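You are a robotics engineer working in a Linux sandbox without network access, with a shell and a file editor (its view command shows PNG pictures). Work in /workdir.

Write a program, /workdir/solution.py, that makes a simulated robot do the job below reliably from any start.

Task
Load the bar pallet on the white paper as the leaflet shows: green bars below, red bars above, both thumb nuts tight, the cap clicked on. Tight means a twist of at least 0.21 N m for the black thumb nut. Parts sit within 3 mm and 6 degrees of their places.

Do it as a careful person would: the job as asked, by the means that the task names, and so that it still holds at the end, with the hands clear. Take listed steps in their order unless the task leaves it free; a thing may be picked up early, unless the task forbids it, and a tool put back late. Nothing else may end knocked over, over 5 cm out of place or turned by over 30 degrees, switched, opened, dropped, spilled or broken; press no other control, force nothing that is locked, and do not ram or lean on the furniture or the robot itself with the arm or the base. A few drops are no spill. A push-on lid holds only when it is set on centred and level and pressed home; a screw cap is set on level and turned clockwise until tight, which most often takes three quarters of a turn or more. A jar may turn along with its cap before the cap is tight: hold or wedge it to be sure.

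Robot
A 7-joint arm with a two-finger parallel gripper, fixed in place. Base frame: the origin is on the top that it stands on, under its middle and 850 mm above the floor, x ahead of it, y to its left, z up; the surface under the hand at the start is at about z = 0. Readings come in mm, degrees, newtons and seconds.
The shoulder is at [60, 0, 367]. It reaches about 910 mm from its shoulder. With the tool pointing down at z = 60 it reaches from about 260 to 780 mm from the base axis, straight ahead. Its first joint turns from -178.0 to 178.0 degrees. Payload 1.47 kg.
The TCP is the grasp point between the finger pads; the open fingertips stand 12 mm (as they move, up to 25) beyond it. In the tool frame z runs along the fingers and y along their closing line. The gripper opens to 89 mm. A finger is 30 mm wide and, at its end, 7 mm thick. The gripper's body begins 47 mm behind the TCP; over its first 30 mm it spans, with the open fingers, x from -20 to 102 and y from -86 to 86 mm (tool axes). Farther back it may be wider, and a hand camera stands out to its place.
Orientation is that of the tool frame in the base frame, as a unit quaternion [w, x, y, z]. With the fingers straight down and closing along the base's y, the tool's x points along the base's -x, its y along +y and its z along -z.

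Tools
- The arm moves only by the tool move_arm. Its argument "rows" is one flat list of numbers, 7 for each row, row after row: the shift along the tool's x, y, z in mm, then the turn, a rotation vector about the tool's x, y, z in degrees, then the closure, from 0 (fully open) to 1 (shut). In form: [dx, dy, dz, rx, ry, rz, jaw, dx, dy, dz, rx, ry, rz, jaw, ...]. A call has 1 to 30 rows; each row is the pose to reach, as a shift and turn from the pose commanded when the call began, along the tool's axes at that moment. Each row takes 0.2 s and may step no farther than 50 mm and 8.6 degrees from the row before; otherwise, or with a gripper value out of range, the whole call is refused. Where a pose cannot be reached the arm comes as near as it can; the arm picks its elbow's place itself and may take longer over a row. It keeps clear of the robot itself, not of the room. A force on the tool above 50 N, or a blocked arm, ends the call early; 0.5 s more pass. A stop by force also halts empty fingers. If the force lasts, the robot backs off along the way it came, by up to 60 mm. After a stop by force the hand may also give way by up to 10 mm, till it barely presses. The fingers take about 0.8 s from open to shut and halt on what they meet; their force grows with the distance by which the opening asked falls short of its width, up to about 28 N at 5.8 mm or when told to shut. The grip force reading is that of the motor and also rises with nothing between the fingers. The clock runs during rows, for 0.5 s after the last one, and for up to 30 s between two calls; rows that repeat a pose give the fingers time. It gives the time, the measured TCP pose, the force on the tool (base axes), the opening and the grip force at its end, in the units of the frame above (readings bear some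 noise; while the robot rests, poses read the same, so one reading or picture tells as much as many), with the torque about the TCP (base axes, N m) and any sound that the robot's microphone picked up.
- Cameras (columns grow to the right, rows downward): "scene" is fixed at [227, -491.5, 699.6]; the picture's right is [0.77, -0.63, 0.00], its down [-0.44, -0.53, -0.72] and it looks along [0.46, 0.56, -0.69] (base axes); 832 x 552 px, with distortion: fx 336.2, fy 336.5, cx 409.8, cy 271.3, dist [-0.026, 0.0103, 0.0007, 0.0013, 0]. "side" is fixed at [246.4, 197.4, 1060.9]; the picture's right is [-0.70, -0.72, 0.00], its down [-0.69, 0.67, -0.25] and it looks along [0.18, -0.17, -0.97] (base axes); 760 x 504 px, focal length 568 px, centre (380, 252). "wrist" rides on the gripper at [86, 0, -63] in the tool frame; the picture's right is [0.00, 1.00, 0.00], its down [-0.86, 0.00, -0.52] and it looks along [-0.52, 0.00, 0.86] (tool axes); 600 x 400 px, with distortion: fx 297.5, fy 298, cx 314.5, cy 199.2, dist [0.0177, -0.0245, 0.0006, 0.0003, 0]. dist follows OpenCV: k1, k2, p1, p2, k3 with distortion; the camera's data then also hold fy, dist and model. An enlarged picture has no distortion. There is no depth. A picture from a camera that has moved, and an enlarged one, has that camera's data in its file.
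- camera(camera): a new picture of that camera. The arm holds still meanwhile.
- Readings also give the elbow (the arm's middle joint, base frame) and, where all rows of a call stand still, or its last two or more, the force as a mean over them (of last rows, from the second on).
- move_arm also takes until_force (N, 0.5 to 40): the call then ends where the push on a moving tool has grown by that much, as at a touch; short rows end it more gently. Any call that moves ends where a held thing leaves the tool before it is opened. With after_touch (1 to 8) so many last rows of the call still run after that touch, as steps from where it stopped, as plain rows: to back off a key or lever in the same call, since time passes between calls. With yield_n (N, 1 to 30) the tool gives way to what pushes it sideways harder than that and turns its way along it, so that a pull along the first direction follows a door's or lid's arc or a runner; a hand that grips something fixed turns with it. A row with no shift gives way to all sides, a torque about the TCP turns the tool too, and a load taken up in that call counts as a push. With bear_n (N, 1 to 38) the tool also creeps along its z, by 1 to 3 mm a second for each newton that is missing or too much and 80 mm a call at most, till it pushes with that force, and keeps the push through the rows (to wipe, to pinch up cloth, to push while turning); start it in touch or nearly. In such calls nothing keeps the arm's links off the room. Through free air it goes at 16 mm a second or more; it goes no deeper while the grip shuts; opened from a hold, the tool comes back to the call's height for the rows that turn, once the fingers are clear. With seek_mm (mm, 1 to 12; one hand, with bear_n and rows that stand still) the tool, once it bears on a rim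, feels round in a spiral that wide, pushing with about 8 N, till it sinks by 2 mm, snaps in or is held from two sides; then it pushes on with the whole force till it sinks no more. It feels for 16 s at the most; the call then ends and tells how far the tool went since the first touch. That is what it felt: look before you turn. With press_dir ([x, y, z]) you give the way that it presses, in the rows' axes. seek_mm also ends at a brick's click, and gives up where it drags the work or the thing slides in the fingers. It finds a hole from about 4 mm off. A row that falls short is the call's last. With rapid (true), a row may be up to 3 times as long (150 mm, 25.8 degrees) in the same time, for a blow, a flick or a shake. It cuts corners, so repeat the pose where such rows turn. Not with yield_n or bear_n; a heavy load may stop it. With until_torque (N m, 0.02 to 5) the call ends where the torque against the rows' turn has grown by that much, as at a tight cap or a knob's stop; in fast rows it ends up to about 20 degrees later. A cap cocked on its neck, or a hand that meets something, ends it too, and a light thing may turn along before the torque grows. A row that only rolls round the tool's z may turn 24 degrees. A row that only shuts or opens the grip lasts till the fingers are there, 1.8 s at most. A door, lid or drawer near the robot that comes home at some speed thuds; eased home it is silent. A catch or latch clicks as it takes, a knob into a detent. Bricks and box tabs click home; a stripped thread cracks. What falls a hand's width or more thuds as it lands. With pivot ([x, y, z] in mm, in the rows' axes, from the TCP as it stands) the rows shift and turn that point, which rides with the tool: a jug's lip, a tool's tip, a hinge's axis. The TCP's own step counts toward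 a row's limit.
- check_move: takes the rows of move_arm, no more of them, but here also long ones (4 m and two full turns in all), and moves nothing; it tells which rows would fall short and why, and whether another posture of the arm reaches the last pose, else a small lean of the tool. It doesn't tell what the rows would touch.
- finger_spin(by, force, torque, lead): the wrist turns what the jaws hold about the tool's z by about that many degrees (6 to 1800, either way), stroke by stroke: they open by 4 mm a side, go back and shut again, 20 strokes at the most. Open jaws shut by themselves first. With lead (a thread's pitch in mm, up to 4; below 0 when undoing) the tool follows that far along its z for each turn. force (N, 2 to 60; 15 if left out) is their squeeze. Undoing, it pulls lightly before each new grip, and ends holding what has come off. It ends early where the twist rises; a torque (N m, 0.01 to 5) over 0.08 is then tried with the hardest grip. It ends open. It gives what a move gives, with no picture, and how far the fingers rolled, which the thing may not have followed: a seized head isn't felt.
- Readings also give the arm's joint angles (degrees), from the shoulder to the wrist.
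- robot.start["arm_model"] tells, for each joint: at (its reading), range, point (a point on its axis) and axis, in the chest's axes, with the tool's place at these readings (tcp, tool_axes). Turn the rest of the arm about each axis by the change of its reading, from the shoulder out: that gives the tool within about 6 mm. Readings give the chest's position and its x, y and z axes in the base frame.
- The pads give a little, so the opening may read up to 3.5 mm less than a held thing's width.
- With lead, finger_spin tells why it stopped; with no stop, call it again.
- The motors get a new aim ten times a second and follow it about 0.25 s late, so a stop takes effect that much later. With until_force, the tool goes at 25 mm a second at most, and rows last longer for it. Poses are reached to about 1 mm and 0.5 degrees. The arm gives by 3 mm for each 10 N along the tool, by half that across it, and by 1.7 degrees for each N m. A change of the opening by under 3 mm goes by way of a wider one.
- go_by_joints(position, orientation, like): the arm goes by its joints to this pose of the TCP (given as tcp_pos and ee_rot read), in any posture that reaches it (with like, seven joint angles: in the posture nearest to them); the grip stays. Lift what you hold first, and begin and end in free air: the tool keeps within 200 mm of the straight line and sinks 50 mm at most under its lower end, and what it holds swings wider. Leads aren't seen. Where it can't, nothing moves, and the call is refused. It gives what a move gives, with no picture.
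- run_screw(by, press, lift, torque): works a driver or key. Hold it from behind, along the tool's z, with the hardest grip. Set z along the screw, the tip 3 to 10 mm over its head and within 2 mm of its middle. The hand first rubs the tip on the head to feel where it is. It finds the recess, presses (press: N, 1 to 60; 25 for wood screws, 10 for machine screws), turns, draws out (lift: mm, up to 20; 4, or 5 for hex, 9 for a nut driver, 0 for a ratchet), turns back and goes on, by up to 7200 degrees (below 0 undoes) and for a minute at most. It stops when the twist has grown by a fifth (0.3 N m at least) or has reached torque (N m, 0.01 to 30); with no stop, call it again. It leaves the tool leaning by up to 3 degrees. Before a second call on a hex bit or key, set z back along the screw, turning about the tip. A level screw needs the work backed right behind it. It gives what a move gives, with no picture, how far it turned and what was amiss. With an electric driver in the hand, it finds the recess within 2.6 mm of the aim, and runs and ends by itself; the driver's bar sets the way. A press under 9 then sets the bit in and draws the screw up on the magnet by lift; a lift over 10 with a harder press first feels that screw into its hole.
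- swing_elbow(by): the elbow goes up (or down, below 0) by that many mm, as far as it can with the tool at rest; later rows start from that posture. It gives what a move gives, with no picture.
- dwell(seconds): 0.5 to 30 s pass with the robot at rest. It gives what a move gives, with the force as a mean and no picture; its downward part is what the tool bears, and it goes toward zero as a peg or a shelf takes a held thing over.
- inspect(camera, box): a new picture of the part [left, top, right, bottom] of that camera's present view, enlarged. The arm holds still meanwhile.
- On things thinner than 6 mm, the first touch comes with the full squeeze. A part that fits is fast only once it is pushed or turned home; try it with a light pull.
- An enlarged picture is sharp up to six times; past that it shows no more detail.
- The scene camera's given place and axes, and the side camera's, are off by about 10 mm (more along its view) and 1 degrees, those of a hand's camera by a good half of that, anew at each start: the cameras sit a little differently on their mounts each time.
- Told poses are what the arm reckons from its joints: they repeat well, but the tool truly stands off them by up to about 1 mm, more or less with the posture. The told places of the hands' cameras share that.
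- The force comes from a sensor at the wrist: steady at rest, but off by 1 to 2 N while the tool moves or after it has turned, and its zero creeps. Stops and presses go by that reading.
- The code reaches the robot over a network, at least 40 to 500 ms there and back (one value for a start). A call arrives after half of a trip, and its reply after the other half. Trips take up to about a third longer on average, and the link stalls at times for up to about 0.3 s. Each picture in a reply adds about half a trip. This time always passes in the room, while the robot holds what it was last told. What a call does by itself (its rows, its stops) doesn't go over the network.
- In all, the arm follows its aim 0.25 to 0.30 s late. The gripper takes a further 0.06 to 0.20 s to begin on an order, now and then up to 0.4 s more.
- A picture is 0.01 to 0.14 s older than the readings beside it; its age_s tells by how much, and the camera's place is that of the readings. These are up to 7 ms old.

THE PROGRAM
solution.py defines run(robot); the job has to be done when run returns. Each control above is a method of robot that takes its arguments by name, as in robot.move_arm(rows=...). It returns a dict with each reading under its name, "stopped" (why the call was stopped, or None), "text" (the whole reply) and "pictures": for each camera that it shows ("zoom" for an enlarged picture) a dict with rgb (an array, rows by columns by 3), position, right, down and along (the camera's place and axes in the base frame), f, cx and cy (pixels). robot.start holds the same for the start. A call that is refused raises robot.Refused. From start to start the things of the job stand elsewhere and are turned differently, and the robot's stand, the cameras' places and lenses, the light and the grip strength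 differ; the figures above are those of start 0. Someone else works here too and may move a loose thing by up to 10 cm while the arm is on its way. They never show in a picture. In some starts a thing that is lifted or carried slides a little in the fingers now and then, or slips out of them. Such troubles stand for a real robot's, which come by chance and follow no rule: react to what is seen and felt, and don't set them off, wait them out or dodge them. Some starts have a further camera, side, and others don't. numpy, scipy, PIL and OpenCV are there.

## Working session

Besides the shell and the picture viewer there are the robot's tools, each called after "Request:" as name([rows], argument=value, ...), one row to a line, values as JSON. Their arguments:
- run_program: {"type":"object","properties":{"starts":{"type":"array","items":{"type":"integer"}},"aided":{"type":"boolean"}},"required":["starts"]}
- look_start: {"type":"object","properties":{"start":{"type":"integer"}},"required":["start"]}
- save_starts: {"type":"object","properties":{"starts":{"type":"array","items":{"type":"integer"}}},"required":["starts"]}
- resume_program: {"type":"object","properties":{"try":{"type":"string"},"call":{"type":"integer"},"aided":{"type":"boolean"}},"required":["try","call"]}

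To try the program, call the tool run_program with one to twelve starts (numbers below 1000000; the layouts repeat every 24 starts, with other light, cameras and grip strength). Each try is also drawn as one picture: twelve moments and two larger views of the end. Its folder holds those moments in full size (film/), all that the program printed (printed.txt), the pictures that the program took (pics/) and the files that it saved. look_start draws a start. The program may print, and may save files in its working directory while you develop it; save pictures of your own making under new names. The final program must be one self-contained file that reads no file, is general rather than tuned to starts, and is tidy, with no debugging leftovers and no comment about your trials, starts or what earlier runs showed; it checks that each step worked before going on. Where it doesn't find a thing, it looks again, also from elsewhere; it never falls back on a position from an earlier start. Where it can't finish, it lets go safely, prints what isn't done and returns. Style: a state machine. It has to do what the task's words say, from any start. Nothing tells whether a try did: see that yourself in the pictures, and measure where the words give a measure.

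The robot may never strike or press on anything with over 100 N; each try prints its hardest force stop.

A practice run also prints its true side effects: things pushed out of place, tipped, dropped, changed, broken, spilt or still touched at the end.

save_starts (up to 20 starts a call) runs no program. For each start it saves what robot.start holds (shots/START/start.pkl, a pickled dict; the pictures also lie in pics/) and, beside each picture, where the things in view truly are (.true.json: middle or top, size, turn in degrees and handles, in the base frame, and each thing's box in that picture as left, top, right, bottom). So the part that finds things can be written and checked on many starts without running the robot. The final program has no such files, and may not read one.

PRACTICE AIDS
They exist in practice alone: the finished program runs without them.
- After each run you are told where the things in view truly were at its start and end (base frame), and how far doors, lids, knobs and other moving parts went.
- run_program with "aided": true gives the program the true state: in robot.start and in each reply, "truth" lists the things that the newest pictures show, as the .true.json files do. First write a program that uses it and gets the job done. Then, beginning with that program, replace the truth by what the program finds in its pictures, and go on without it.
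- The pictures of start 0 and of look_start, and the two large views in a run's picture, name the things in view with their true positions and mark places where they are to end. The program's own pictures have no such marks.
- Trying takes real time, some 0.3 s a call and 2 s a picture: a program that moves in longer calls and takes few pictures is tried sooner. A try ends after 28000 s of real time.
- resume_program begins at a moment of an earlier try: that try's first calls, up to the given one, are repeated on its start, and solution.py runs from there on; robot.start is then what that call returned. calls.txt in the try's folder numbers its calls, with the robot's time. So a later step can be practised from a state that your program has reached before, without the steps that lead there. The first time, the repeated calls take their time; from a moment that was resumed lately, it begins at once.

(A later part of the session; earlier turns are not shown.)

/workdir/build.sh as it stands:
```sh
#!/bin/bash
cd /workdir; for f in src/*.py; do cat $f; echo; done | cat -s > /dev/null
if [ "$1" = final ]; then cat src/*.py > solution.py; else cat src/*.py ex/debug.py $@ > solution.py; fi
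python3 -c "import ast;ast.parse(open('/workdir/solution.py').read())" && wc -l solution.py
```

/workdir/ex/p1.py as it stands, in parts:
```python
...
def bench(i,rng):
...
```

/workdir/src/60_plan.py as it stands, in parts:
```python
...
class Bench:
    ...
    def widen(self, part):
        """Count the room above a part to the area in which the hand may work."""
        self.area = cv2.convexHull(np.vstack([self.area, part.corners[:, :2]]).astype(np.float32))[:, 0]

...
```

```bash
cd /workdir && cat src/70_job.py ex/nuttest.py ex/debug.py
```

```text
# ---------------------------------------------------------------- the job

SURVEY_HEIGHT = 380.0
SURE = 0.55  # the share of a part's outline that has to lie on edges
NUT_TORQUE = 0.32
THREAD_PITCH = 1.5


class State(enum.Enum):
    SURVEY = enum.auto()    # look over the whole work area
    CHOOSE = enum.auto()    # choose the leaflet's next part and a grasp
    APPROACH = enum.auto()  # look at it closely
    PICK = enum.auto()
    SET_DOWN = enum.auto()  # put it down for a better grip
    ALIGN = enum.auto()     # bring its hole over the pin
    INSERT = enum.auto()
    TIGHTEN = enum.auto()
    PRESS = enum.auto()
    CHECK = enum.auto()     # let go and see that it sits
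    FINISH = enum.auto()
    END = enum.auto()


def distinct(parts):
    """The best sighting of each part."""
    kept = []
    for part in sorted(parts, key=lambda p: -p.share):
        if not any(other.kind == part.kind and overlap(part.kind, other.pose, part.pose) for other in kept):
            kept.append(part)
    return kept


class Job:
    """The state machine: each state is the method of its name and returns the next state."""

    def __init__(self, robot):
        self.arm = Arm(robot)
        self.chain = self.arm.chain
        self.bench = Bench(self.chain)
        self.target = self.grasp = self.held = self.pin = self.goal = None
        self.barred = []  # tool poses that didn't work
        self.tries = collections.Counter()  # visits to each state since the last part was seated

    def run(self):
        state = State.SURVEY
        while state is not State.END:
            self.tries[state] += 1
            if self.tries[state] > (4 if state is State.SURVEY else 14):
                state = State.FINISH
            state = getattr(self, state.name.lower())()

    # Moving about

    def go(self, goal):
        """Travel through free air. Large turns are made over the middle of the work area."""
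        joints = self.chain.posture(goal)
        if joints is None:
            return False
        if abs(joints[6] - self.arm.joints[6]) > 60:
            for place, roll in ((self.arm.aim[:3, 3], self.arm.joints[6]), (goal[:3, 3], joints[6])):
                free = self.bench.open_air(place)
                if gap(free, place) > 25:
                    stop = hand_down((*free[:2], max(free[2], 200)), self.chain.bearing(free) - np.clip(roll, -160, 160))
                    self.arm.travel(stop, self.chain.posture(stop))
        return self.arm.travel(goal, joints)

    def rise(self):
        """Draw the hand back along the fingers to the cruising height."""
        if self.arm.aim[2, 3] < CRUISE - 30:
            self.arm.move(backed_off(self.arm.aim), step=25)

    def holding(self):
        return self.held is not None and abs(self.arm.opening - GRIP[self.target.kind][0]) < 5

    def lost(self):
        """The part has left the fingers: look for it."""
        self.held = None
        self.arm.grip(GRIP[self.target.kind][2])
        self.arm.shift(max(CRUISE - self.arm.aim[2, 3], 10) * UP, step=20)
        return State.SURVEY

    # Looking

    def look_from(self, station, side, height=SURVEY_HEIGHT):
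        self.go(hand_down((*station[:2], height), self.chain.bearing(station) + side))
        return self.arm.look()

    def sightings(self, view, known):
        """The parts that a picture may show. Small ones that are new are enlarged for a better look."""
        found = []
        for part in detect(view, HALF, self.bench.cover()):
            if part.share < 0.3 or self.chain.radius(part.middle) > 840 or self.bench.in_stack(part):
                continue
            part.views = [view]
            new = not any(other.kind == part.kind and gap(other.middle, part.middle) < 15 and len(other.views) > 1
                          for other in known)
            if part.kind in ROUND and part.share > 0.42 and new:
                close = [self.arm.zoom(view, part.middle, 70)]
                part = fit_level(part.kind, part.pose, close)
                part = part if part.share > 0.8 else fit_askew(part, close)
                part.views = [view] + close
            found.append(part)
        return found

    def look_round(self, station, looks, views, seen):
        for side, height in looks:
            views.append(self.look_from(station, side, height))
            seen += self.sightings(views[-1], seen)

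    def move_over_bars(self):
        """Bring the hand above the bars, as the fixed cameras show them."""
        arm = self.arm
        leads = [pose[:3, 3] for view in arm.fixed_views() for kind in BARS for pose in guess(view, kind)[:5]]
        leads = [lead for lead in leads if self.chain.radius(lead) < 760] or [arm.aim[:3, 3]]
        station = self.chain.within(np.median(leads, 0), 330, 480)
        self.bench.stations = [station]
        for place in (arm.aim[:3, 3], station):
            arm.move(frame((*place[:2], SURVEY_HEIGHT), arm.aim[:3, :3]))

    def calibrate(self, views, seen):
        """Find how the hand camera really sits, from parts that it saw from several sides."""
        parts = [Part(part.kind, part.pose) for part in distinct(seen) if part.share > 0.62 and part.kind not in ROUND]
        for reach in (8, 3) if parts else ():
            fit_together(parts, views, (8, 8, 3, 0.7, 0.7, 3), reach, mount_slack=(5, 5, 5, 0.7, 0.7, 0.7))

    def take_stock(self, views, seen):
        """Keep the sightings on which the pictures agree."""
        bench, cover, parts = self.bench, self.bench.cover(), []
        for first in distinct(seen):
            if first.kind in ROUND:
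                part = fit(first.kind, first.pose, views + first.views[1:], (8, 8, 4, 1, 1, 1), 8, cover=cover)
                sure = len(first.views) > 1 and first.share > 0.62 and part.agreed > 0.45
            else:
                part = fit_level(first.kind, first.pose, views, cover)
                if part.share < SURE and first.kind == bench.next_step()[0]:
                    part = fit_askew(part, first.views + [v for v in views if v is not first.views[0]], cover)
                sure = part.share > SURE and part.agreed > 0.35
            if sure and not bench.in_stack(part):
                parts.append(part)
        self.parts_seen = parts
        pallets = [part for part in parts if part.kind == "pallet" and part.share > 0.65]
        if pallets:
            bench.pallet = max(pallets, key=lambda p: p.agreed)
        bench.loose = [part for part in distinct(parts) if part.kind != "pallet"]
        for part in bench.loose + pallets:
            bench.widen(part)

    def look_closely(self, view):
        """Bring up to date the loose parts that a close picture shows; returns the target if it is there."""
        bench, target, cover = self.bench, self.target, self.bench.cover()
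        kind, views = target.kind, [view]
        found = [part for part in distinct(detect(view, {kind, *BARS}, cover)) if part.share > 0.3
                 and gap(part.middle, view.eye) < 260 and bench.beyond(part.middle) < 130 and not bench.in_stack(part)]
        near = [part for part in found if part.kind == kind and gap(part.middle, target.middle) < 25]
        if kind in ROUND:
            views = [self.arm.zoom(view, (near + [target])[0].middle, 70)]
        options = [fit(kind, pose, views, (5, 5, 2.5, 0.7, 0.7, 0.1 if kind in ROUND else 3), 4, cover=cover)
                   for pose in [part.pose for part in near] + [target.pose]]
        part = max(options, key=lambda p: p.share + (0.1 if p is options[0] else 0))
        if 0.3 < part.share < (0.8 if kind in ROUND else SURE) or (part.share > 0.3 and tilt_of(part.pose) > 4):
            self.arm.shift(30 * UP + 45 * unit(bench.open_air(part.middle) - part.middle + (0.1, 0, 0)) * (1, 1, 0))
            views.append(self.arm.look())
            if kind in ROUND:
                views[-1] = self.arm.zoom(views[-1], part.middle, 80)
            part = fit_askew(fit(kind, part.pose, views, (5, 5, 3, 0.7, 0.7, 2), 4, cover=cover), views, cover)
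        found = [other for other in found if other.share > SURE and other not in near]
        found += [part] if part.share > 0.45 else []
        bench.loose = found + [old for old in bench.loose if old is not target and not any(
            new.kind == old.kind and overlap(old.kind, old.pose, new.pose) for new in found)]
        return part if part.share > 0.45 else None

    def see_held(self, view):
        """Measure how the part sits in the fingers."""
        tool, kind = self.arm.pose, self.target.kind
        expected, axes = tool @ self.held, tool[:3, :3]
        views = [self.arm.zoom(view, expected[:3, 3], 60) if kind in ROUND else view]
        part = fit(kind, expected, views, (4, 0.8, 3, 0.3, 0.3, 0.4), 5, axes)
        slides = [(0, 0)] if part.share > 0.7 else itertools.product((0, -10, 10), (0, -9, 9, -20, 20, -35, 35))
        pad = frame((0, 0, 18))
        free = max((fit(kind, tool @ pad @ frame((x, 0, 0), turn((0, pitch, 0))) @ inverse(pad) @ self.held, views,
                        (8, 1, 6, 3, 8, 2), 7, axes) for x, pitch in slides), key=lambda p: p.share)
        if free.share > part.share + 0.04 and not alike(free.pose, part.pose, 3, 2):
            part = free
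        if part.share > 0.4:
            self.held = inverse(tool) @ part.pose
        return part

    def see_pallet(self, view, others):
        """Measure where the pallet stands, also if it has been moved; returns whether it was seen."""
        bench, known = self.bench, self.bench.pallet
        in_front = [part.corners for part in others]

        def fitted(pose, reach):
            cover = in_front + [carry(pose @ inverse(known.pose), corners) for corners in bench.cover()]
            return fit("pallet", pose, [view], (6, 6, 0.1, 0.05, 0.05, 3), reach, cover=cover)

        pallet = fitted(known.pose, 5)
        if pallet.share < 0.6:
            starts = [pose if pose[:3, 0] @ known.pose[:3, 0] > 0 else half_turn(pose) for pose in guess(view, "pallet")]
            starts += [known.pose @ frame((x, y, 0)) for x in (-40, -20, 0, 20, 40) for y in (-20, 0, 20)]
            starts = [shifted(pose, (known.middle[2] - pose[2, 3]) * UP) for pose in starts]
            pallet = max([pallet] + [fitted(fitted(pose, 14).pose, 4) for pose in starts], key=lambda p: p.share)
        if pallet.share > 0.5:
            bench.pallet = pallet
            bench.widen(pallet)
        return pallet.share > 0.5

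    def see_on_pin(self, view, expected):
        """The part near its place on the pin, and how far above its seat it is; None if it isn't there."""
        kind, seat = self.target.kind, self.bench.seat(self.target.kind, self.pin)
        views = [self.arm.zoom(view, seat[:3, 3] + expected * UP, 70) if kind in ROUND else view]
        slack = (0.7, 0.7, 6, 0.5, 0.5, 0.1 if kind in ROUND else 3)
        part = max((fit(kind, shifted(seat, lift * UP), views, slack, 4) for lift in (expected, expected + 5, 0)),
                   key=lambda p: p.share)
        there = part.share > 0.35 and gap(part.middle, seat) < 3.5
        return part.middle[2] - seat[2, 3] if there else None

    # The states

    def survey(self):
        bench, views, seen = self.bench, [], []
        first = not bench.stations
        if first:
            self.move_over_bars()
        else:
            self.arm.grip(FULL_OPENING)
        left, right = ((90, -90), (0, 165), (45, -135), (135, -45))[(self.tries[State.SURVEY] - 1) % 4]
        self.look_round(bench.stations[0], [(left, SURVEY_HEIGHT), (right, SURVEY_HEIGHT)], views, seen)
        for kinds in (("pallet",), PLATES):
            places = [part.middle for part in seen if part.kind in kinds and part.share > 0.65]
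            if places:
                bench.stations[1:] = [self.chain.within(np.mean(places, 0), 330, 520)]
                break
        looks = [(right, SURVEY_HEIGHT), (right, 210), (left, 210), (left, SURVEY_HEIGHT)]
        self.look_round(bench.stations[-1], looks, views, seen)
        if first:
            self.calibrate(views, seen)
        self.take_stock(views, seen)
        return State.CHOOSE if bench.pallet else State.SURVEY

    def choose(self):
        bench = self.bench
        kind, _ = bench.next_step()
        if kind is None:
            return State.FINISH
        parts = [part for part in bench.loose if part.kind == kind]
        in_the_way = [part for part in parts if overlap("pallet", bench.pallet.pose, part.pose)]
        best = np.inf
        for part in sorted(in_the_way or parts, key=lambda p: abs(self.chain.radius(p.middle) - 420)):
            cost, grasp = bench.plan(part, self.arm.aim, self.barred, best - 0.5)
            if grasp is not None:
                best, self.grasp, self.target = cost, grasp, part
        if best == np.inf:
            self.barred = []
            return State.SURVEY
        return State.APPROACH

    def approach(self):
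        arm = self.arm
        tool = self.target.pose @ self.grasp
        if arm.opening < GRIP[self.target.kind][1] - 8:
            arm.grip(GRIP[self.target.kind][1])
        if not self.go(backed_off(tool)):
            self.barred.append(tool)
            return State.CHOOSE
        hover = arm.aim
        part = self.look_closely(arm.look())
        grasp = self.bench.plan(part, hover, self.barred)[1] if part else None
        if grasp is None:
            return State.CHOOSE
        self.target, self.grasp = part, grasp
        if not alike(backed_off(part.pose @ grasp), arm.aim, 30, 16) and not self.go(backed_off(part.pose @ grasp)):
            self.barred.append(part.pose @ grasp)
            return State.CHOOSE
        return State.PICK

    def pick(self):
        arm, part = self.arm, self.target
        tool = part.pose @ self.grasp
        arm.set_opening(GRIP[part.kind][1])
        if not alike(backed_off(tool), arm.aim, 8, 3):
            arm.move(backed_off(tool))
        if arm.move(tool @ frame((0, 0, -42)), step=25) and arm.can_move(tool):
            arm.move(tool, step=5, until_force=7)
        off = carry(inverse(tool), arm.pose[:3, 3])
        if alike(arm.pose, tool, 3.5, 2):
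            arm.grip(0)
            self.held = frame(-off * (1, 0, 1)) @ inverse(self.grasp)
        if not self.holding():
            self.held = None
            if self.tries[State.PICK] > 1:
                self.barred.append(tool)
            arm.grip(GRIP[part.kind][1])
            self.rise()
            return State.APPROACH
        self.bench.loose.remove(part)
        arm.move(arm.aim @ frame((0, 0, -30)), step=12)
        way_out = self.bench.way_out(Part(part.kind, arm.aim @ self.held))
        if way_out.any():
            arm.shift(way_out, step=15)
        self.rise()
        return State.ALIGN

    def set_down(self):
        arm, bench, kind = self.arm, self.bench, self.target.kind
        if not self.holding():
            return self.lost()
        visit = self.tries[State.SET_DOWN]
        view = self.look_from(bench.stations[visit // 2 % len(bench.stations) - 1], 90 * (-1) ** visit)
        part = self.see_held(view)
        places = bench.resting_places(kind, self.held, plain_ground(view, [part.corners]))
        tool = next((tool for tool in itertools.islice(places, 3) if self.go(backed_off(tool))), None)
        if tool is None or not self.holding():
            return State.SET_DOWN
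        arm.move(shifted(tool, 45 * UP), step=25)
        arm.move(shifted(tool, -6 * UP), step=4, until_force=5)
        if not self.holding():
            return self.lost()
        if arm.pose[2, 3] - tool[2, 3] > 14:
            self.rise()
            return State.SET_DOWN
        bench.loose.append(Part(kind, flat(*(arm.pose @ self.held)[:3, 3], yaw_of(tool @ self.held) * (kind not in ROUND))))
        self.held = None
        arm.grip(GRIP[kind][1])
        self.rise()
        return State.CHOOSE

    def align(self):
        arm, bench, kind = self.arm, self.bench, self.target.kind
        if not self.holding():
            return self.lost()
        if not square(kind, inverse(self.held)):
            return State.SET_DOWN
        cost, self.pin, goal = bench.placing(kind, self.held, bench.next_step()[1], bench.obstacles())
        if cost == np.inf:
            return State.SET_DOWN
        hover = hover_over(goal, kind, self.held)
        if not (alike(hover, arm.aim, 30, 16) or self.go(shifted(hover, 20 * UP))) or not arm.move(hover):
            return State.SET_DOWN if self.tries[State.ALIGN] % 3 == 0 else State.ALIGN
        view = arm.look()
        if not self.holding():
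            return self.lost()
        part = self.see_held(view)
        if part.share < 0.4:
            return State.SET_DOWN
        if not self.see_pallet(view, [part]):
            view = self.look_from(bench.stations[-1], 90 * (-1) ** self.tries[State.ALIGN])
            self.see_pallet(view, [Part(kind, arm.pose @ self.held)])
            return State.ALIGN
        seat = bench.seat(kind, self.pin)
        if kind in ROUND:
            seat = seat @ flat(0, 0, 0, yaw_of(inverse(seat) @ part.pose))
        self.goal = seat @ inverse(self.held)
        ready = alike(hover_over(self.goal, kind, self.held), arm.aim, 7, 3) and square(kind, inverse(self.held))
        return State.INSERT if ready else State.ALIGN

    def insert(self):
        arm, kind, goal = self.arm, self.target.kind, self.goal
        entry = PINS[0 if kind in PLATES else self.pin][2] - self.bench.seat(kind, self.pin)[2, 3] + HALF[kind][2]
        arm.move(shifted(goal, (entry + 5) * UP), step=8)
        for push in (4, 4) if kind in ROUND else (7, 10, 14):
            touched = not arm.move(shifted(goal, -5 * UP), step=2 if kind in ROUND else 5, until_force=push)
            if not self.holding():
                return self.lost()
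            height = arm.pose[2, 3] - goal[2, 3]
            if touched and kind == "nut" and abs(height - entry) < 4:
                return State.TIGHTEN
            if touched and kind == "cap" and height < entry - 3:
                return State.PRESS
            if touched and kind not in ROUND and abs(height) < 2.5:
                return State.CHECK
            if not touched or height > entry + 4 or push == 14:
                break
            arm.feel_in(push + 2, 4 if height > entry - 4 else 2)
            arm.shift(2 * UP)
        arm.shift((hover_over(goal, kind, self.held)[2, 3] - arm.aim[2, 3]) * UP, step=8)
        return State.ALIGN

    def tighten(self):
        """Start the nut on its thread, then turn it down, gripping it anew at the height at which it is seen."""
        arm, by, height = self.arm, 300, 12.0
        self.held = None
        for _ in range(7):
            yaw = yaw_of(arm.aim)
            stopped = arm.call("finger_spin", by=by, force=15, torque=NUT_TORQUE, lead=THREAD_PITCH)
            arm.aim = arm.pose
            arm.set_opening(GRIP["nut"][1])
            expected = max(height - arm.reading.get("fingers rolled", 0) / 360 * THREAD_PITCH, 0)
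            seat = self.bench.seat("nut", self.pin)[:3, 3]
            grip = hand_down(seat + (tip_reach(GRIP["nut"][0]) - 4) * UP, yaw)
            arm.move(shifted(grip, (expected + 25) * UP), swing=8)
            view = arm.look()
            self.see_pallet(view, [Part("nut", frame(seat + expected * UP))])
            height = self.see_on_pin(view, expected)
            if height is None:
                return self.lost()
            if stopped and "torque asked for" in stopped and height < 2:
                return State.CHECK
            grip = shifted(grip, self.bench.seat("nut", self.pin)[:3, 3] - seat + height * UP)
            arm.move(grip, step=5, until_force=7)
            by = int(np.clip(360 * height / THREAD_PITCH + 300, 300, 1300))
        return State.FINISH

    def press(self):
        arm = self.arm
        arm.heard = ""
        for push in (24, 32, 39):
            arm.move(shifted(self.goal, -14 * UP), step=2, until_force=push)
            if "snap" in arm.heard or "click" in arm.heard:
                arm.shift((arm.pose[2, 3] - arm.aim[2, 3]) * UP)
                return State.CHECK
            arm.shift(3 * UP)
        arm.shift(30 * UP, step=8)
        return State.ALIGN

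    def check(self):
        arm, bench, kind = self.arm, self.bench, self.target.kind
        self.held = None
        if arm.opening < GRIP[kind][2] - 2:
            arm.grip(GRIP[kind][2])
        arm.shift(max(CRUISE - arm.aim[2, 3], 10) * UP, step=20)
        view = arm.look()
        self.see_pallet(view, [Part(kind, bench.seat(kind, self.pin))])
        height = self.last = self.see_on_pin(view, 0)
        if height is None or abs(height) > 4:
            return State.SURVEY
        bench.seated.append((kind, self.pin))
        self.barred = []
        self.tries.clear()
        return State.CHOOSE

    def finish(self):
        """Let go of anything still held, draw the hand clear and tell how far the job got."""
        arm = self.arm
        if self.holding():
            self.set_down()
        if self.holding():
            arm.shift(-arm.aim[2, 3] * UP, step=5, until_force=5)
            arm.grip(GRIP[self.target.kind][1])
        if arm.aim[2, 3] < 220:
            arm.shift((220 - arm.aim[2, 3]) * UP, step=25)
        missing = collections.Counter(kind for kind, _, pins in LEAFLET for pin in pins
                                      if (kind, pin) not in self.bench.seated)
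        if missing:
            print("Not done. Still to put on:", ", ".join(f"{count} x {kind}" for kind, count in missing.items()))
        else:
            print("Done: the pallet is loaded, both nuts are tight and the cap has clicked on.")
        return State.END


def run(robot):
    Job(robot).run()
_finish=Job.finish
def _finish2(self):
    arm=self.arm
    if self.bench.next_step()[0] is None:
        L('NUTTEST')
        for pin,seq in ((0,[(-25,t) for t in (0.12,0.18,0.24,0.3,0.36)]),(4,[(60,t) for t in (0.42,0.55,0.7,0.9)])):
            seat=self.bench.seat('nut',pin)[:3,3]; g=hand_down(seat+20.5*UP,self.chain.bearing(seat))
            arm.grip(45); self.go(shifted(g,60*UP)); arm.move(g,step=5,until_force=7)
            for by,t in seq:
                arm.call('finger_spin',by=by,force=15,torque=t); L('    ',arm.reading['text'][:200].replace('\n','|'),arm.reading['torque'])
            arm.aim=arm.pose; arm.set_opening(46); arm.shift(60*UP)
    return _finish(self)
Job.finish=_finish2

# ---- development log (not part of the final program)
import pickle as _pk, time as _time
np.set_printoptions(suppress=True,precision=1,linewidth=200)
_LOG=open('log.txt','w'); _N=[0]; _VIEWS=[]
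def L(*a): print(*a,file=_LOG,flush=True)
def P6(T): return np.r_[T[:3,3],turn_of(T)].round(1)
def PD(T): return '%s y%.1f t%.1f'%(T[:3,3].round(1),yaw_of(T),min(tilt_of(T),180-tilt_of(T)))
class _Spy:
    def __init__(s,r): s.r=r; s.start=r.start; s.Refused=r.Refused; s.pic=0
    def __getattr__(s,n):
        f=getattr(s.r,n)
        def g(**k):
            try: r=f(**k)
            except s.r.Refused as e: L('   #',_N[0],n,'REFUSED',str(e)[:150]); raise
            _N[0]+=1
            if n in('camera','inspect'): L('   #%d'%_N[0],n,k); return r
            if n=='check_move':
                if 'every row' not in r['text']: L('   #%d'%_N[0],'check',r['text'][:200])
                return r
            if n=='dwell': return r
            kk={a:b for a,b in k.items() if a not in('rows','position','orientation','like')}
            extra={a:b for a,b in r.items() if not a.startswith('stopped') and a not in('stopped','text','t','tcp_pos','ee_rot','force','torque','opening','grip_force','joint angles','elbow','chest position','chest axes','pictures','truth','mean force',"joints allow a turn about the tool's z of")}
            L('   #%d %.0fs'%(_N[0],r['t']),n[:6],np.array(r['tcp_pos']),'F',np.array(r['force']),'o',r['opening'],kk or '',np.array(r['joint angles']).round().astype(int) if n=='go_by_joints' else '',('STOP '+r['stopped'][:110]) if r['stopped'] else '',extra or '')
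            return r
        return g
def _wrap(name):
    f=getattr(Job,name)
    def g(self,*a,**k):
        if name.upper() in State.__members__: L(name.upper(),self.target.kind if self.target else '')
        t=_time.process_time(); r=f(self,*a,**k)
        b=self.bench
        if name=='survey':
            L('  mount',P6(self.arm.mount).tolist(),'pallet',b.pallet and (PD(b.pallet.pose),round(b.pallet.share,2)))
            for p in getattr(self,'parts_seen',b.loose): L('   ',p.kind,PD(p.pose),round(p.share,2),round(p.agreed,2))
        if name in('choose','approach') and r in(State.APPROACH,State.PICK) and self.target and self.grasp is not None: L('  target',self.target.kind,PD(self.target.pose),round(self.target.share,2),'tool',PD(self.target.pose@self.grasp),'cpu %.1f'%(_time.process_time()-t))
        if name=='see_held' and r: L('  held',P6(self.held@hand_down((0,0,0),0 if self.held[0,0]>0 else 180)) if self.target.kind not in ROUND else (self.held[:3,3].round(1),self.held[:3,2].round(3).tolist()),round(r.share,2))
        if name=='see_pallet': L('  pallet',r,PD(b.pallet.pose),round(b.pallet.share,2))
        if name=='align' and r is State.INSERT: L('  pin',self.pin,'goal',PD(self.goal))
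        if name=='see_on_pin': L('  on pin',r and round(r,1))
        if name=='check':
            _pk.dump(dict(mount=self.arm.mount,bench={k:[(p.kind,p.pose,p.share) for p in v] if k=='loose' else (v.kind,v.pose,v.share) if k=='pallet' else v for k,v in vars(b).items() if k!='chain'}),open('state%d.pkl'%_N[0],'wb'))
        return r
    setattr(Job,name,g)
for _n in [s.name.lower() for s in State if s.name!='END']+['see_held','see_pallet','see_on_pin']: _wrap(_n)
_look=Arm.look
def _look2(self,box=None):
    v=_look(self,box); _VIEWS.append((_N[0],v.tool,v.opening,v.mount.copy())); _pk.dump(_VIEWS,open('views.pkl','wb')); return v
Arm.look=_look2
_run=run
def run(robot):
    try: _run(_Spy(robot))
    except Exception:
        import traceback; L(traceback.format_exc()); raise
```

```bash
cd /workdir && sed -i 's/^\(\s*\)places = \[part.middle for part in seen if part.kind in kinds and part.share > 0.65\]/\1places = [part for part in seen if part.kind in kinds and part.share > 0.65]/; s/self.chain.within(np.mean(places, 0), 330, 520)/self.chain.within(max(places, key=lambda p: p.share).middle, 330, 520)/' src/70_job.py && python3 - <<'E'
import re
s=open('/workdir/src/70_job.py').read()
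s=s.replace("        for part in bench.loose + pallets:\n            bench.widen(part)","        for part in bench.loose + [bench.pallet] * bool(pallets):\n            bench.widen(part)")
open('/workdir/src/70_job.py','w').write(s)
E
./build.sh ex/nuttest.py
```

```text
1616 solution.py
```

Request:
run_program(starts=[2,4,13])

```text
start 2: the program ran to its end; ended at 650 s after 405 calls; force stops 1, the hardest at 50 N; side effects: none; picture: runs/011_start2/film.png
truly, at the start (base frame, mm): green anodised bar middle [214.0, 160.0, 17.0], turned -89.0 degrees; green anodised bar middle [352.0, 243.0, 13.0], turned 101.0 degrees; green anodised bar middle [214.0, 60.0, 17.0], turned -90.0 degrees; green anodised bar middle [214.0, 10.0, 17.0], turned -92.0 degrees; green anodised bar middle [214.0, -40.0, 17.0], turned -89.0 degrees; red anodised bar middle [346.0, 537.0, 13.0], turned -180.0 degrees; red anodised bar middle [312.0, 130.0, 17.0], turned 15.0 degrees; red anodised bar middle [508.0, 37.0, 13.0], turned 2.0 degrees; red anodised bar middle [346.0, 10.0, 17.0], turned -88.0 degrees; red anodised bar middle [394.0, -130.0, 13.0], turned -69.0 degrees; yellow divider middle [521.0, 495.0, 22.0], turned -91.0 degrees; white strap middle [517.0, 245.0, 20.0], turned -91.0 degrees; black thumb nut middle [368.0, 353.0, 8.0], turned -34.0 degrees; black thumb nut middle [448.0, 74.0, 8.0], turned -60.0 degrees; blue cap middle [452.0, 497.0, 17.0], turned 20.0 degrees; pallet leaflet middle [708.0, 347.0, 133.0], turned -85.0 degrees
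truly, at the end (base frame, mm): green anodised bar middle [218.0, 355.0, 25.0], turned -89.0 degrees; green anodised bar middle [217.0, 314.0, 25.0], turned 91.0 degrees; green anodised bar middle [219.0, 437.0, 25.0], turned -92.0 degrees; green anodised bar middle [218.0, 396.0, 25.0], turned 90.0 degrees; green anodised bar middle [217.0, 273.0, 25.0], turned -90.0 degrees; red anodised bar middle [218.0, 438.0, 58.0], turned -90.0 degrees; red anodised bar middle [218.0, 396.0, 58.0], turned 91.0 degrees; red anodised bar middle [218.0, 314.0, 58.0], turned 91.0 degrees; red anodised bar middle [217.0, 355.0, 58.0], turned -93.0 degrees; red anodised bar middle [217.0, 273.0, 58.0], turned -91.0 degrees; yellow divider middle [218.0, 355.0, 43.0], turned -91.0 degrees; white strap middle [383.0, 64.0, 12.0], turned -79.0 degrees; black thumb nut middle [368.0, 353.0, 8.0], turned -34.0 degrees; black thumb nut middle [448.0, 74.0, 8.0], turned -60.0 degrees; blue cap middle [452.0, 497.0, 17.0], turned 20.0 degrees; bar tray middle [280.0, 60.0, 5.0], turned -90.0 degrees
Not done. Still to put on: 1 x strap, 2 x nut, 1 x cap

start 4: the program ran to its end; ended at 751 s after 373 calls; force stops 0; side effects: none; picture: runs/011_start4/film.png
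truly, at the start (base frame, mm): green anodised bar middle [214.0, 260.0, 17.0], turned -89.0 degrees; green anodised bar middle [262.0, 56.0, 17.0], turned -94.0 degrees; green anodised bar middle [214.0, 160.0, 17.0], turned -90.0 degrees; green anodised bar middle [462.0, 130.0, 13.0], turned -163.0 degrees; green anodised bar middle [338.0, 114.0, 17.0], turned -90.0 degrees; red anodised bar middle [346.0, 260.0, 17.0], turned -91.0 degrees; red anodised bar middle [537.0, 159.0, 13.0], turned 1.0 degrees; red anodised bar middle [341.0, 185.0, 17.0], turned -54.0 degrees; red anodised bar middle [221.0, -34.0, 13.0], turned -179.0 degrees; red anodised bar middle [440.0, -42.0, 13.0], turned 124.0 degrees; yellow divider middle [513.0, 615.0, 22.0], turned -90.0 degrees; white strap middle [513.0, 365.0, 20.0], turned -90.0 degrees; black thumb nut middle [374.0, 428.0, 8.0], turned -121.0 degrees; black thumb nut middle [403.0, 580.0, 8.0], turned -131.0 degrees; blue cap middle [347.0, 602.0, 9.0], turned -20.0 degrees; network lead middle [420.0, -174.0, 37.0]
truly, at the end (base frame, mm): green anodised bar middle [218.0, 453.0, 25.0], turned -91.0 degrees; green anodised bar middle [219.0, 535.0, 25.0], turned -90.0 degrees; green anodised bar middle [218.0, 372.0, 25.0], turned -90.0 degrees; green anodised bar middle [218.0, 412.0, 25.0], turned 89.0 degrees; green anodised bar middle [218.0, 494.0, 25.0], turned 91.0 degrees; red anodised bar middle [219.0, 412.0, 58.0], turned 92.0 degrees; red anodised bar middle [218.0, 454.0, 58.0], turned -90.0 degrees; red anodised bar middle [219.0, 494.0, 58.0], turned 92.0 degrees; red anodised bar middle [219.0, 536.0, 58.0], turned -90.0 degrees; red anodised bar middle [219.0, 371.0, 58.0], turned -89.0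 degrees; yellow divider middle [219.0, 453.0, 43.0], turned -90.0 degrees; white strap middle [219.0, 453.0, 74.0], turned -90.0 degrees; black thumb nut middle [205.0, 535.0, 90.0], turned 78.0 degrees; black thumb nut middle [392.0, 649.0, 8.0], turned -132.0 degrees; blue cap middle [347.0, 602.0, 9.0], turned -20.0 degrees; bar pallet middle [219.0, 453.0, 46.0], turned -90.0 degrees
Not done. Still to put on: 2 x nut, 1 x cap

start 13: the program ran to its end; ended at 585 s after 384 calls; force stops 0; side effects: none; picture: runs/011_start13/film.png
truly, at the start (base frame, mm): green anodised bar middle [214.0, 260.0, 17.0], turned -89.0 degrees; green anodised bar middle [324.0, 47.0, 17.0], turned 92.0 degrees; green anodised bar middle [214.0, 160.0, 17.0], turned -90.0 degrees; green anodised bar middle [214.0, 110.0, 17.0], turned -92.0 degrees; green anodised bar middle [191.0, -16.0, 13.0], turned -127.0 degrees; red anodised bar middle [361.0, 474.0, 13.0], turned 20.0 degrees; red anodised bar middle [494.0, 128.0, 13.0], turned -14.0 degrees; red anodised bar middle [346.0, 160.0, 17.0], turned -90.0 degrees; red anodised bar middle [358.0, 246.0, 17.0], turned -135.0 degrees; red anodised bar middle [356.0, -53.0, 13.0], turned 111.0 degrees; yellow divider middle [519.0, 610.0, 22.0], turned -90.0 degrees; white strap middle [520.0, 360.0, 20.0], turned -90.0 degrees; black thumb nut middle [361.0, 588.0, 8.0], turned -26.0 degrees; black thumb nut middle [447.0, 304.0, 16.0], turned 44.0 degrees; blue cap middle [400.0, 377.0, 9.0], turned -97.0 degrees; bar pallet middle [218.0, 452.0, 46.0], turned -90.0 degrees
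truly, at the end (base frame, mm): green anodised bar middle [216.0, 408.0, 25.0], turned 92.0 degrees; green anodised bar middle [216.0, 449.0, 25.0], turned -90.0 degrees; green anodised bar middle [216.0, 490.0, 25.0], turned 90.0 degrees; green anodised bar middle [215.0, 531.0, 25.0], turned -89.0 degrees; green anodised bar middle [217.0, 367.0, 25.0], turned -90.0 degrees; red anodised bar middle [217.0, 368.0, 58.0], turned -88.0 degrees; red anodised bar middle [216.0, 490.0, 58.0], turned 92.0 degrees; red anodised bar middle [215.0, 449.0, 58.0], turned -89.0 degrees; red anodised bar middle [217.0, 408.0, 58.0], turned 92.0 degrees; red anodised bar middle [215.0, 532.0, 58.0], turned -89.0 degrees; yellow divider middle [216.0, 450.0, 43.0], turned -89.0 degrees; white strap middle [354.0, 151.0, 11.0], turned 117.0 degrees; black thumb nut middle [361.0, 588.0, 8.0], turned -26.0 degrees; black thumb nut middle [447.0, 304.0, 16.0], turned 44.0 degrees; blue cap middle [400.0, 377.0, 9.0], turned -97.0 degrees; bar tray middle [280.0, 160.0, 5.0], turned -90.0 degrees
Not done. Still to put on: 1 x strap, 2 x nut, 1 x cap
```

```bash
ls /workdir/runs
```

```text
003_start1
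004_start4
005_start4
006_start4
007_start4
008_start4
009_start4
010_start0
011_start13
011_start2
011_start4
```

```bash
cd /workdir; ls runs/011_start2 | head -30; grep -n "" runs/011_start2/log.txt | awk '/CHOOSE red/{n++} {print}' | tail -130 | cut -c1-220
```

```text
calls.txt
film
film.png
log.txt
pics
printed.txt
solution.py
state119.pkl
state141.pkl
state165.pkl
state187.pkl
state208.pkl
state228.pkl
state247.pkl
state271.pkl
state52.pkl
state73.pkl
state97.pkl
views.pkl
423:ALIGN strap
424:   #303 480s go_by_ [218.8 288.4 265.3] F [ 0.6  0.6 -1. ] o 50.0  [ 59 -23   2 150   1  53 -61]  
425:   #304 482s go_by_ [216.8 232.2 151.7] F [ 0.   0.1 -1.1] o 50.0  [ 55 -15   1 167   1  28 -34]  
426:   #305 482s move_a [216.7 231.6 131.8] F [ 0.1  0.  -1. ] o 50.0    
427:   #307 camera {'camera': 'wrist'}
428:  held [-0.  -0.8 19.8  0.1 -0.1 -0.1] 0.92
429:  pallet True [218.  185.9  -1.1] y90.8 t0.1 0.65
430:ALIGN strap
431:   #308 485s go_by_ [218.5 185.8 152. ] F [ 0.3  0.1 -1.4] o 50.0  [ 50 -24   0 174   0  30 -41]  
432:   #309 486s move_a [218.8 185.9 132.1] F [ 0.1 -0.1 -1.4] o 50.0    
433:   #311 camera {'camera': 'wrist'}
434:  held [-0.2 -0.9 19.7  0.1 -0.1 -0.1] 0.94
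435:  pallet True [213.5 186.1  -1.1] y87.4 t0.1 0.6
436:ALIGN strap
437:   #312 488s move_a [214.1 186.3 131.6] F [ 0.3  0.2 -1.2] o 50.0    
438:   #314 camera {'camera': 'wrist'}
439:  held [-0.3 -0.7 19.7  0.  -0.  -0. ] 0.94
440:  pallet True [196.6 147.8  -1.1] y88.7 t0.1 0.53
441:ALIGN strap
442:SET_DOWN strap
443:   #315 491s go_by_ [245.  223.1 200. ] F [ 0.   0.1 -1.2] o 50.0  [ 49 -23   1 163   1  40 -38]  
444:   #316 494s go_by_ [220.3 345.6 380.4] F [-0.3 -0.2 -1.5] o 50.0  [ 67 -19  -1 127  -1  72  90]  
445:   #318 camera {'camera': 'wrist'}
446:  held [-0.1 -0.1 19.8  0.  -0.1 -0.1] 0.91
447:SET_DOWN strap
448:   #319 500s go_by_ [383.6  64.2 379.8] F [ 0.3  0.4 -1.2] o 50.0  [ 12 -29  -1 135   0  74 -89]  
449:   #321 camera {'camera': 'wrist'}
450:  held [-0.1 -0.8 19.7  0.  -0.  -0.1] 0.89
451:SET_DOWN strap
452:   #322 506s go_by_ [383.9  64.7 379.8] F [-0.1  0.2 -1.1] o 50.0  [ 11 -29   0 135   0  74  90]  
453:   #324 camera {'camera': 'wrist'}
454:  held [ 0.3  0.1 19.7 -0.   0.  -0.1] 0.92
455:SET_DOWN strap
456:   #325 511s go_by_ [219.7 346.3 380. ] F [ 1.   1.1 -1.1] o 50.0  [ 64 -19   1 127   0  72 -90]  
457:   #327 camera {'camera': 'wrist'}
458:  held [ 0.6 -0.8 19.4  0.  -0.1  0. ] 0.87
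459:SET_DOWN strap
460:   #328 517s go_by_ [220.2 345.6 380.5] F [-0.6 -0.4 -1.2] o 50.0  [ 67 -19  -1 127   0  72  90]  
461:   #330 camera {'camera': 'wrist'}
462:  held [ 0.3  0.1 19.8  0.  -0.  -0. ] 0.9
463:SET_DOWN strap
464:   #331 523s go_by_ [383.3  64.5 380.5] F [ 0.   0.5 -0.9] o 50.0  [ 12 -29  -1 135   0  74 -90]  
465:   #333 camera {'camera': 'wrist'}
466:  held [ 0.1 -0.8 19.8  0.  -0.  -0. ] 0.9
467:SET_DOWN strap
468:   #334 529s go_by_ [383.8  64.6 380. ] F [ 0.1 -0.2 -0.7] o 50.0  [  9 -29   2 136   1  74  89]  
469:   #336 camera {'camera': 'wrist'}
470:  held [ 0.6  0.  19.6 -0.   0.  -0.1] 0.92
471:SET_DOWN strap
472:   #337 534s go_by_ [219.9 346.3 380.4] F [ 0.9  0.6 -0.8] o 50.0  [ 63 -19   2 127   0  72 -90]  
473:   #339 camera {'camera': 'wrist'}
474:  held [ 0.4 -0.8 19.8  0.   0.   0. ] 0.88
475:SET_DOWN strap
476:   #340 540s go_by_ [220.4 345.8 380.3] F [-0.6 -0.5 -1. ] o 50.0  [ 65 -19   0 127   0  72  90]  
477:   #342 camera {'camera': 'wrist'}
478:  held [ 0.1  0.  19.8  0.   0.  -0. ] 0.89
479:SET_DOWN strap
480:   #343 546s go_by_ [384.1  72.5 381.1] F [0.  0.  0.2] o 0.0  [ 12 -29   0 135   0  74 -86] STOP the held thing left the tool; the commanded pose is now the measured one {'heard': 'thud'}
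481:   #345 camera {'camera': 'wrist'}
482:  held [ 0.1  0.  19.8  0.   0.  -0. ] 0.33
483:   #346 549s go_by_ [510.    0.2 165. ] F [-0.2  0.   0. ] o 0.0  [  0  12   0 132   0  36 -90]  
484:SET_DOWN strap
485:   #347 551s move_a [510.1   0.3 165. ] F [-0.4  0.   0.3] o 57.7    
486:   #348 552s move_a [510.1   0.3 175.2] F [0. 0. 0.] o 57.7    
487:SURVEY strap
488:   #349 553s move_a [510.2   0.3 175.1] F [0.  0.2 0.1] o 88.9    
489:   #350 554s go_by_ [383.3  65.3 380.3] F [ 0.   0.1 -0.1] o 88.9  [ 12 -29   0 135   0  74 -90]  
490:   #352 camera {'camera': 'wrist'}
491:   #353 inspect {'camera': 'wrist', 'box': [312, 53, 414, 121]}
492:   #354 561s go_by_ [383.8  64.4 379.6] F [-0.2  0.1  0. ] o 88.9  [ 10 -29   1 136   0  74  89]  
493:   #356 camera {'camera': 'wrist'}
494:   #357 inspect {'camera': 'wrist', 'box': [240, 210, 342, 278]}
495:   #358 inspect {'camera': 'wrist', 'box': [188, 260, 290, 328]}
496:   #359 565s go_by_ [378.   87.3 380.8] F [-0.2 -0.2  0. ] o 88.9  [ 12 -29   2 135   1  74  89]  
497:   #361 camera {'camera': 'wrist'}
498:   #362 569s go_by_ [378.2  87.7 210.2] F [-0.4 -0.4 -0.2] o 88.9  [ 13 -16   2 155   1  41  89]  
499:   #364 camera {'camera': 'wrist'}
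500:   #365 575s go_by_ [378.2  87.6 210. ] F [-0.1  0.4 -0.1] o 88.9  [ 16 -16  -1 155   0  41 -90]  
501:   #367 camera {'camera': 'wrist'}
502:   #368 inspect {'camera': 'wrist', 'box': [236, 311, 338, 379]}
503:   #369 inspect {'camera': 'wrist', 'box': [141, 332, 243, 400]}
504:   #370 579s go_by_ [378.7  87.4 379.9] F [ 0.   0.  -0.2] o 88.9  [ 16 -29  -1 136   0  73 -90]  
505:   #372 camera {'camera': 'wrist'}
506:   #373 inspect {'camera': 'wrist', 'box': [470, 53, 572, 121]}
507:  mount [-4.0, 1.9, 8.2, -0.4, 0.5, -0.3] pallet ('[ 521.4 -442.2    0.1] y-1.9 t0.0', np.float64(0.9))
508:    cap [452.  500.   14.7] y0.5 t5.0 1.0 0.68
509:    strap [305.8  69.    6.2] y-81.9 t0.7 1.0 0.93
510:    pallet [217.4 354.1  -0.4] y89.7 t0.1 0.58 0.56
511:    pallet [ 521.4 -442.2    0.1] y-1.9 t0.0 0.9 0.51
512:CHOOSE strap
513:  target strap [305.8  69.    6.2] y-81.9 t0.7 1.0 tool [306.   69.   25.3] y-81.9 t0.7 cpu 0.0
514:APPROACH strap
515:   #374 587s go_by_ [339.9  78.4 199.9] F [-0.4  0.1  0.1] o 88.9  [ 16 -23   0 162   0  41  97]  
516:   #375 588s go_by_ [307.3  69.  164.9] F [-0.2 -0.1  0. ] o 88.9  [ 16 -24   0 170   1  34  97]  
517:   #377 camera {'camera': 'wrist'}
518:  target strap [305.8  68.7   6.8] y-81.9 t0.5 1.0 tool [306.   68.7  25.9] y-81.9 t0.5 cpu 0.3
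519:PICK strap
520:   #378 591s move_a [306.4  69.   67.3] F [-0.5  0.1  0.3] o 63.7    
521:   #380 594s move_a [306.3  68.6  26.2] F [0.3 0.4 0.2] o 63.7 {'until_force': 7}   
522:   #381 596s move_a [305.9  68.8  27.3] F [ 1.5 -0.4  4.2] o 50.0    
523:   #382 597s move_a [306.   68.5  56.1] F [ 0.3  0.1 -1.5] o 50.0    
524:   #383 599s move_a [307.1  68.6 165.5] F [ 0.1  0.1 -1.1] o 50.0    
525:ALIGN strap
526:   #384 600s go_by_ [339.6  78.2 200.3] F [ 0.1  0.4 -1.2] o 50.0  [ 15 -23   1 163   0  41  97]  
527:   #385 603s go_by_ [410.1 -31.8 200.5] F [-0.5  0.  -1.1] o 50.0  [ -2 -10  -3 151  -1  39 -41]  
528:   #386 605s go_by_ [ 465.5 -235.4  175.3] F [-0.5  0.  -1.3] o 50.0  [-26  13  -4 128   2  39 -49]  
529:   #387 606s go_by_ [ 480.6 -261.5  174.6] F [-0.6 -0.3 -1.3] o 50.0  [-27  18  -5 122   2  41 -48] STOP the force on the tool passed its limit at 50 N (the readings are from after the stop); the commanded pose is n 
530:SET_DOWN strap
531:   #388 609s go_by_ [429.3 -86.7 277.3] F [ 0.   0.1 -1.2] o 50.0  [ -8 -14  -5 140  -1  54 -72]  {'stops so far': '1, the hardest at 50 N'}
532:   #389 611s go_by_ [378.   86.8 380.2] F [ 0.3  0.3 -1.4] o 50.0  [ 16 -29   0 135   0  74 -90]  {'stops so far': '1, the hardest at 50 N'}
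533:   #391 camera {'camera': 'wrist'}
534:  held [-0.4 -0.7 21.2  0.1  0.  -0.1] 0.9
535:SET_DOWN strap
536:   #392 617s go_by_ [378.5  86.9 379.4] F [ 0.   0.3 -1.4] o 50.0  [ 14 -29   1 135   1  74  89]  {'stops so far': '1, the hardest at 50 N'}
537:   #394 camera {'camera': 'wrist'}
538:  held [ 0.1  0.2 25.8  0.   0.1 -0.1] 0.94
539:SET_DOWN strap
540:   #395 623s go_by_ [383.2  64.6 380.4] F [ 0.5  0.4 -1.2] o 50.0  [ 12 -29  -1 136   0  74 -90]  {'stops so far': '1, the hardest at 50 N'}
541:   #397 camera {'camera': 'wrist'}
542:  held [-0.5 -0.8 25.9  0.   0.1 -0.1] 0.93
543:FINISH strap
544:SET_DOWN strap
545:   #398 629s go_by_ [383.5  64.4 379.7] F [ 0.4  0.  -1.4] o 50.0  [ 10 -29   1 136   0  74  89]  {'stops so far': '1, the hardest at 50 N'}
546:   #400 camera {'camera': 'wrist'}
547:  held [ 0.   0.  25.7 -0.   0.  -0.1] 0.94
548:   #401 637s move_a [383.2  65.  229.9] F [ 0.  -0.4 -1. ] o 50.0 {'until_force': 5}   {'stops so far': '1, the hardest at 50 N'}
549:   #402 643s move_a [383.1  64.2  79.9] F [ 0.5  0.3 -0.8] o 50.0 {'until_force': 5}   {'stops so far': '1, the hardest at 50 N'}
550:   #403 646s move_a [383.8  63.8  38. ] F [ 0.2  0.2 -1.5] o 50.0 {'until_force': 5}  STOP stopped in row 10: the force on the tool changed by as much as was asked; the commanded pose now lies on the r {'stops so far
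551:   #404 647s move_a [383.9  63.9  38.1] F [ 0.3 -0.1 -0.2] o 63.7    {'stops so far': '1, the hardest at 50 N'}
552:   #405 650s move_a [383.4  64.6 220.5] F [ 0.4 -0.2 -0.4] o 63.7    {'stops so far': '1, the hardest at 50 N'}
```

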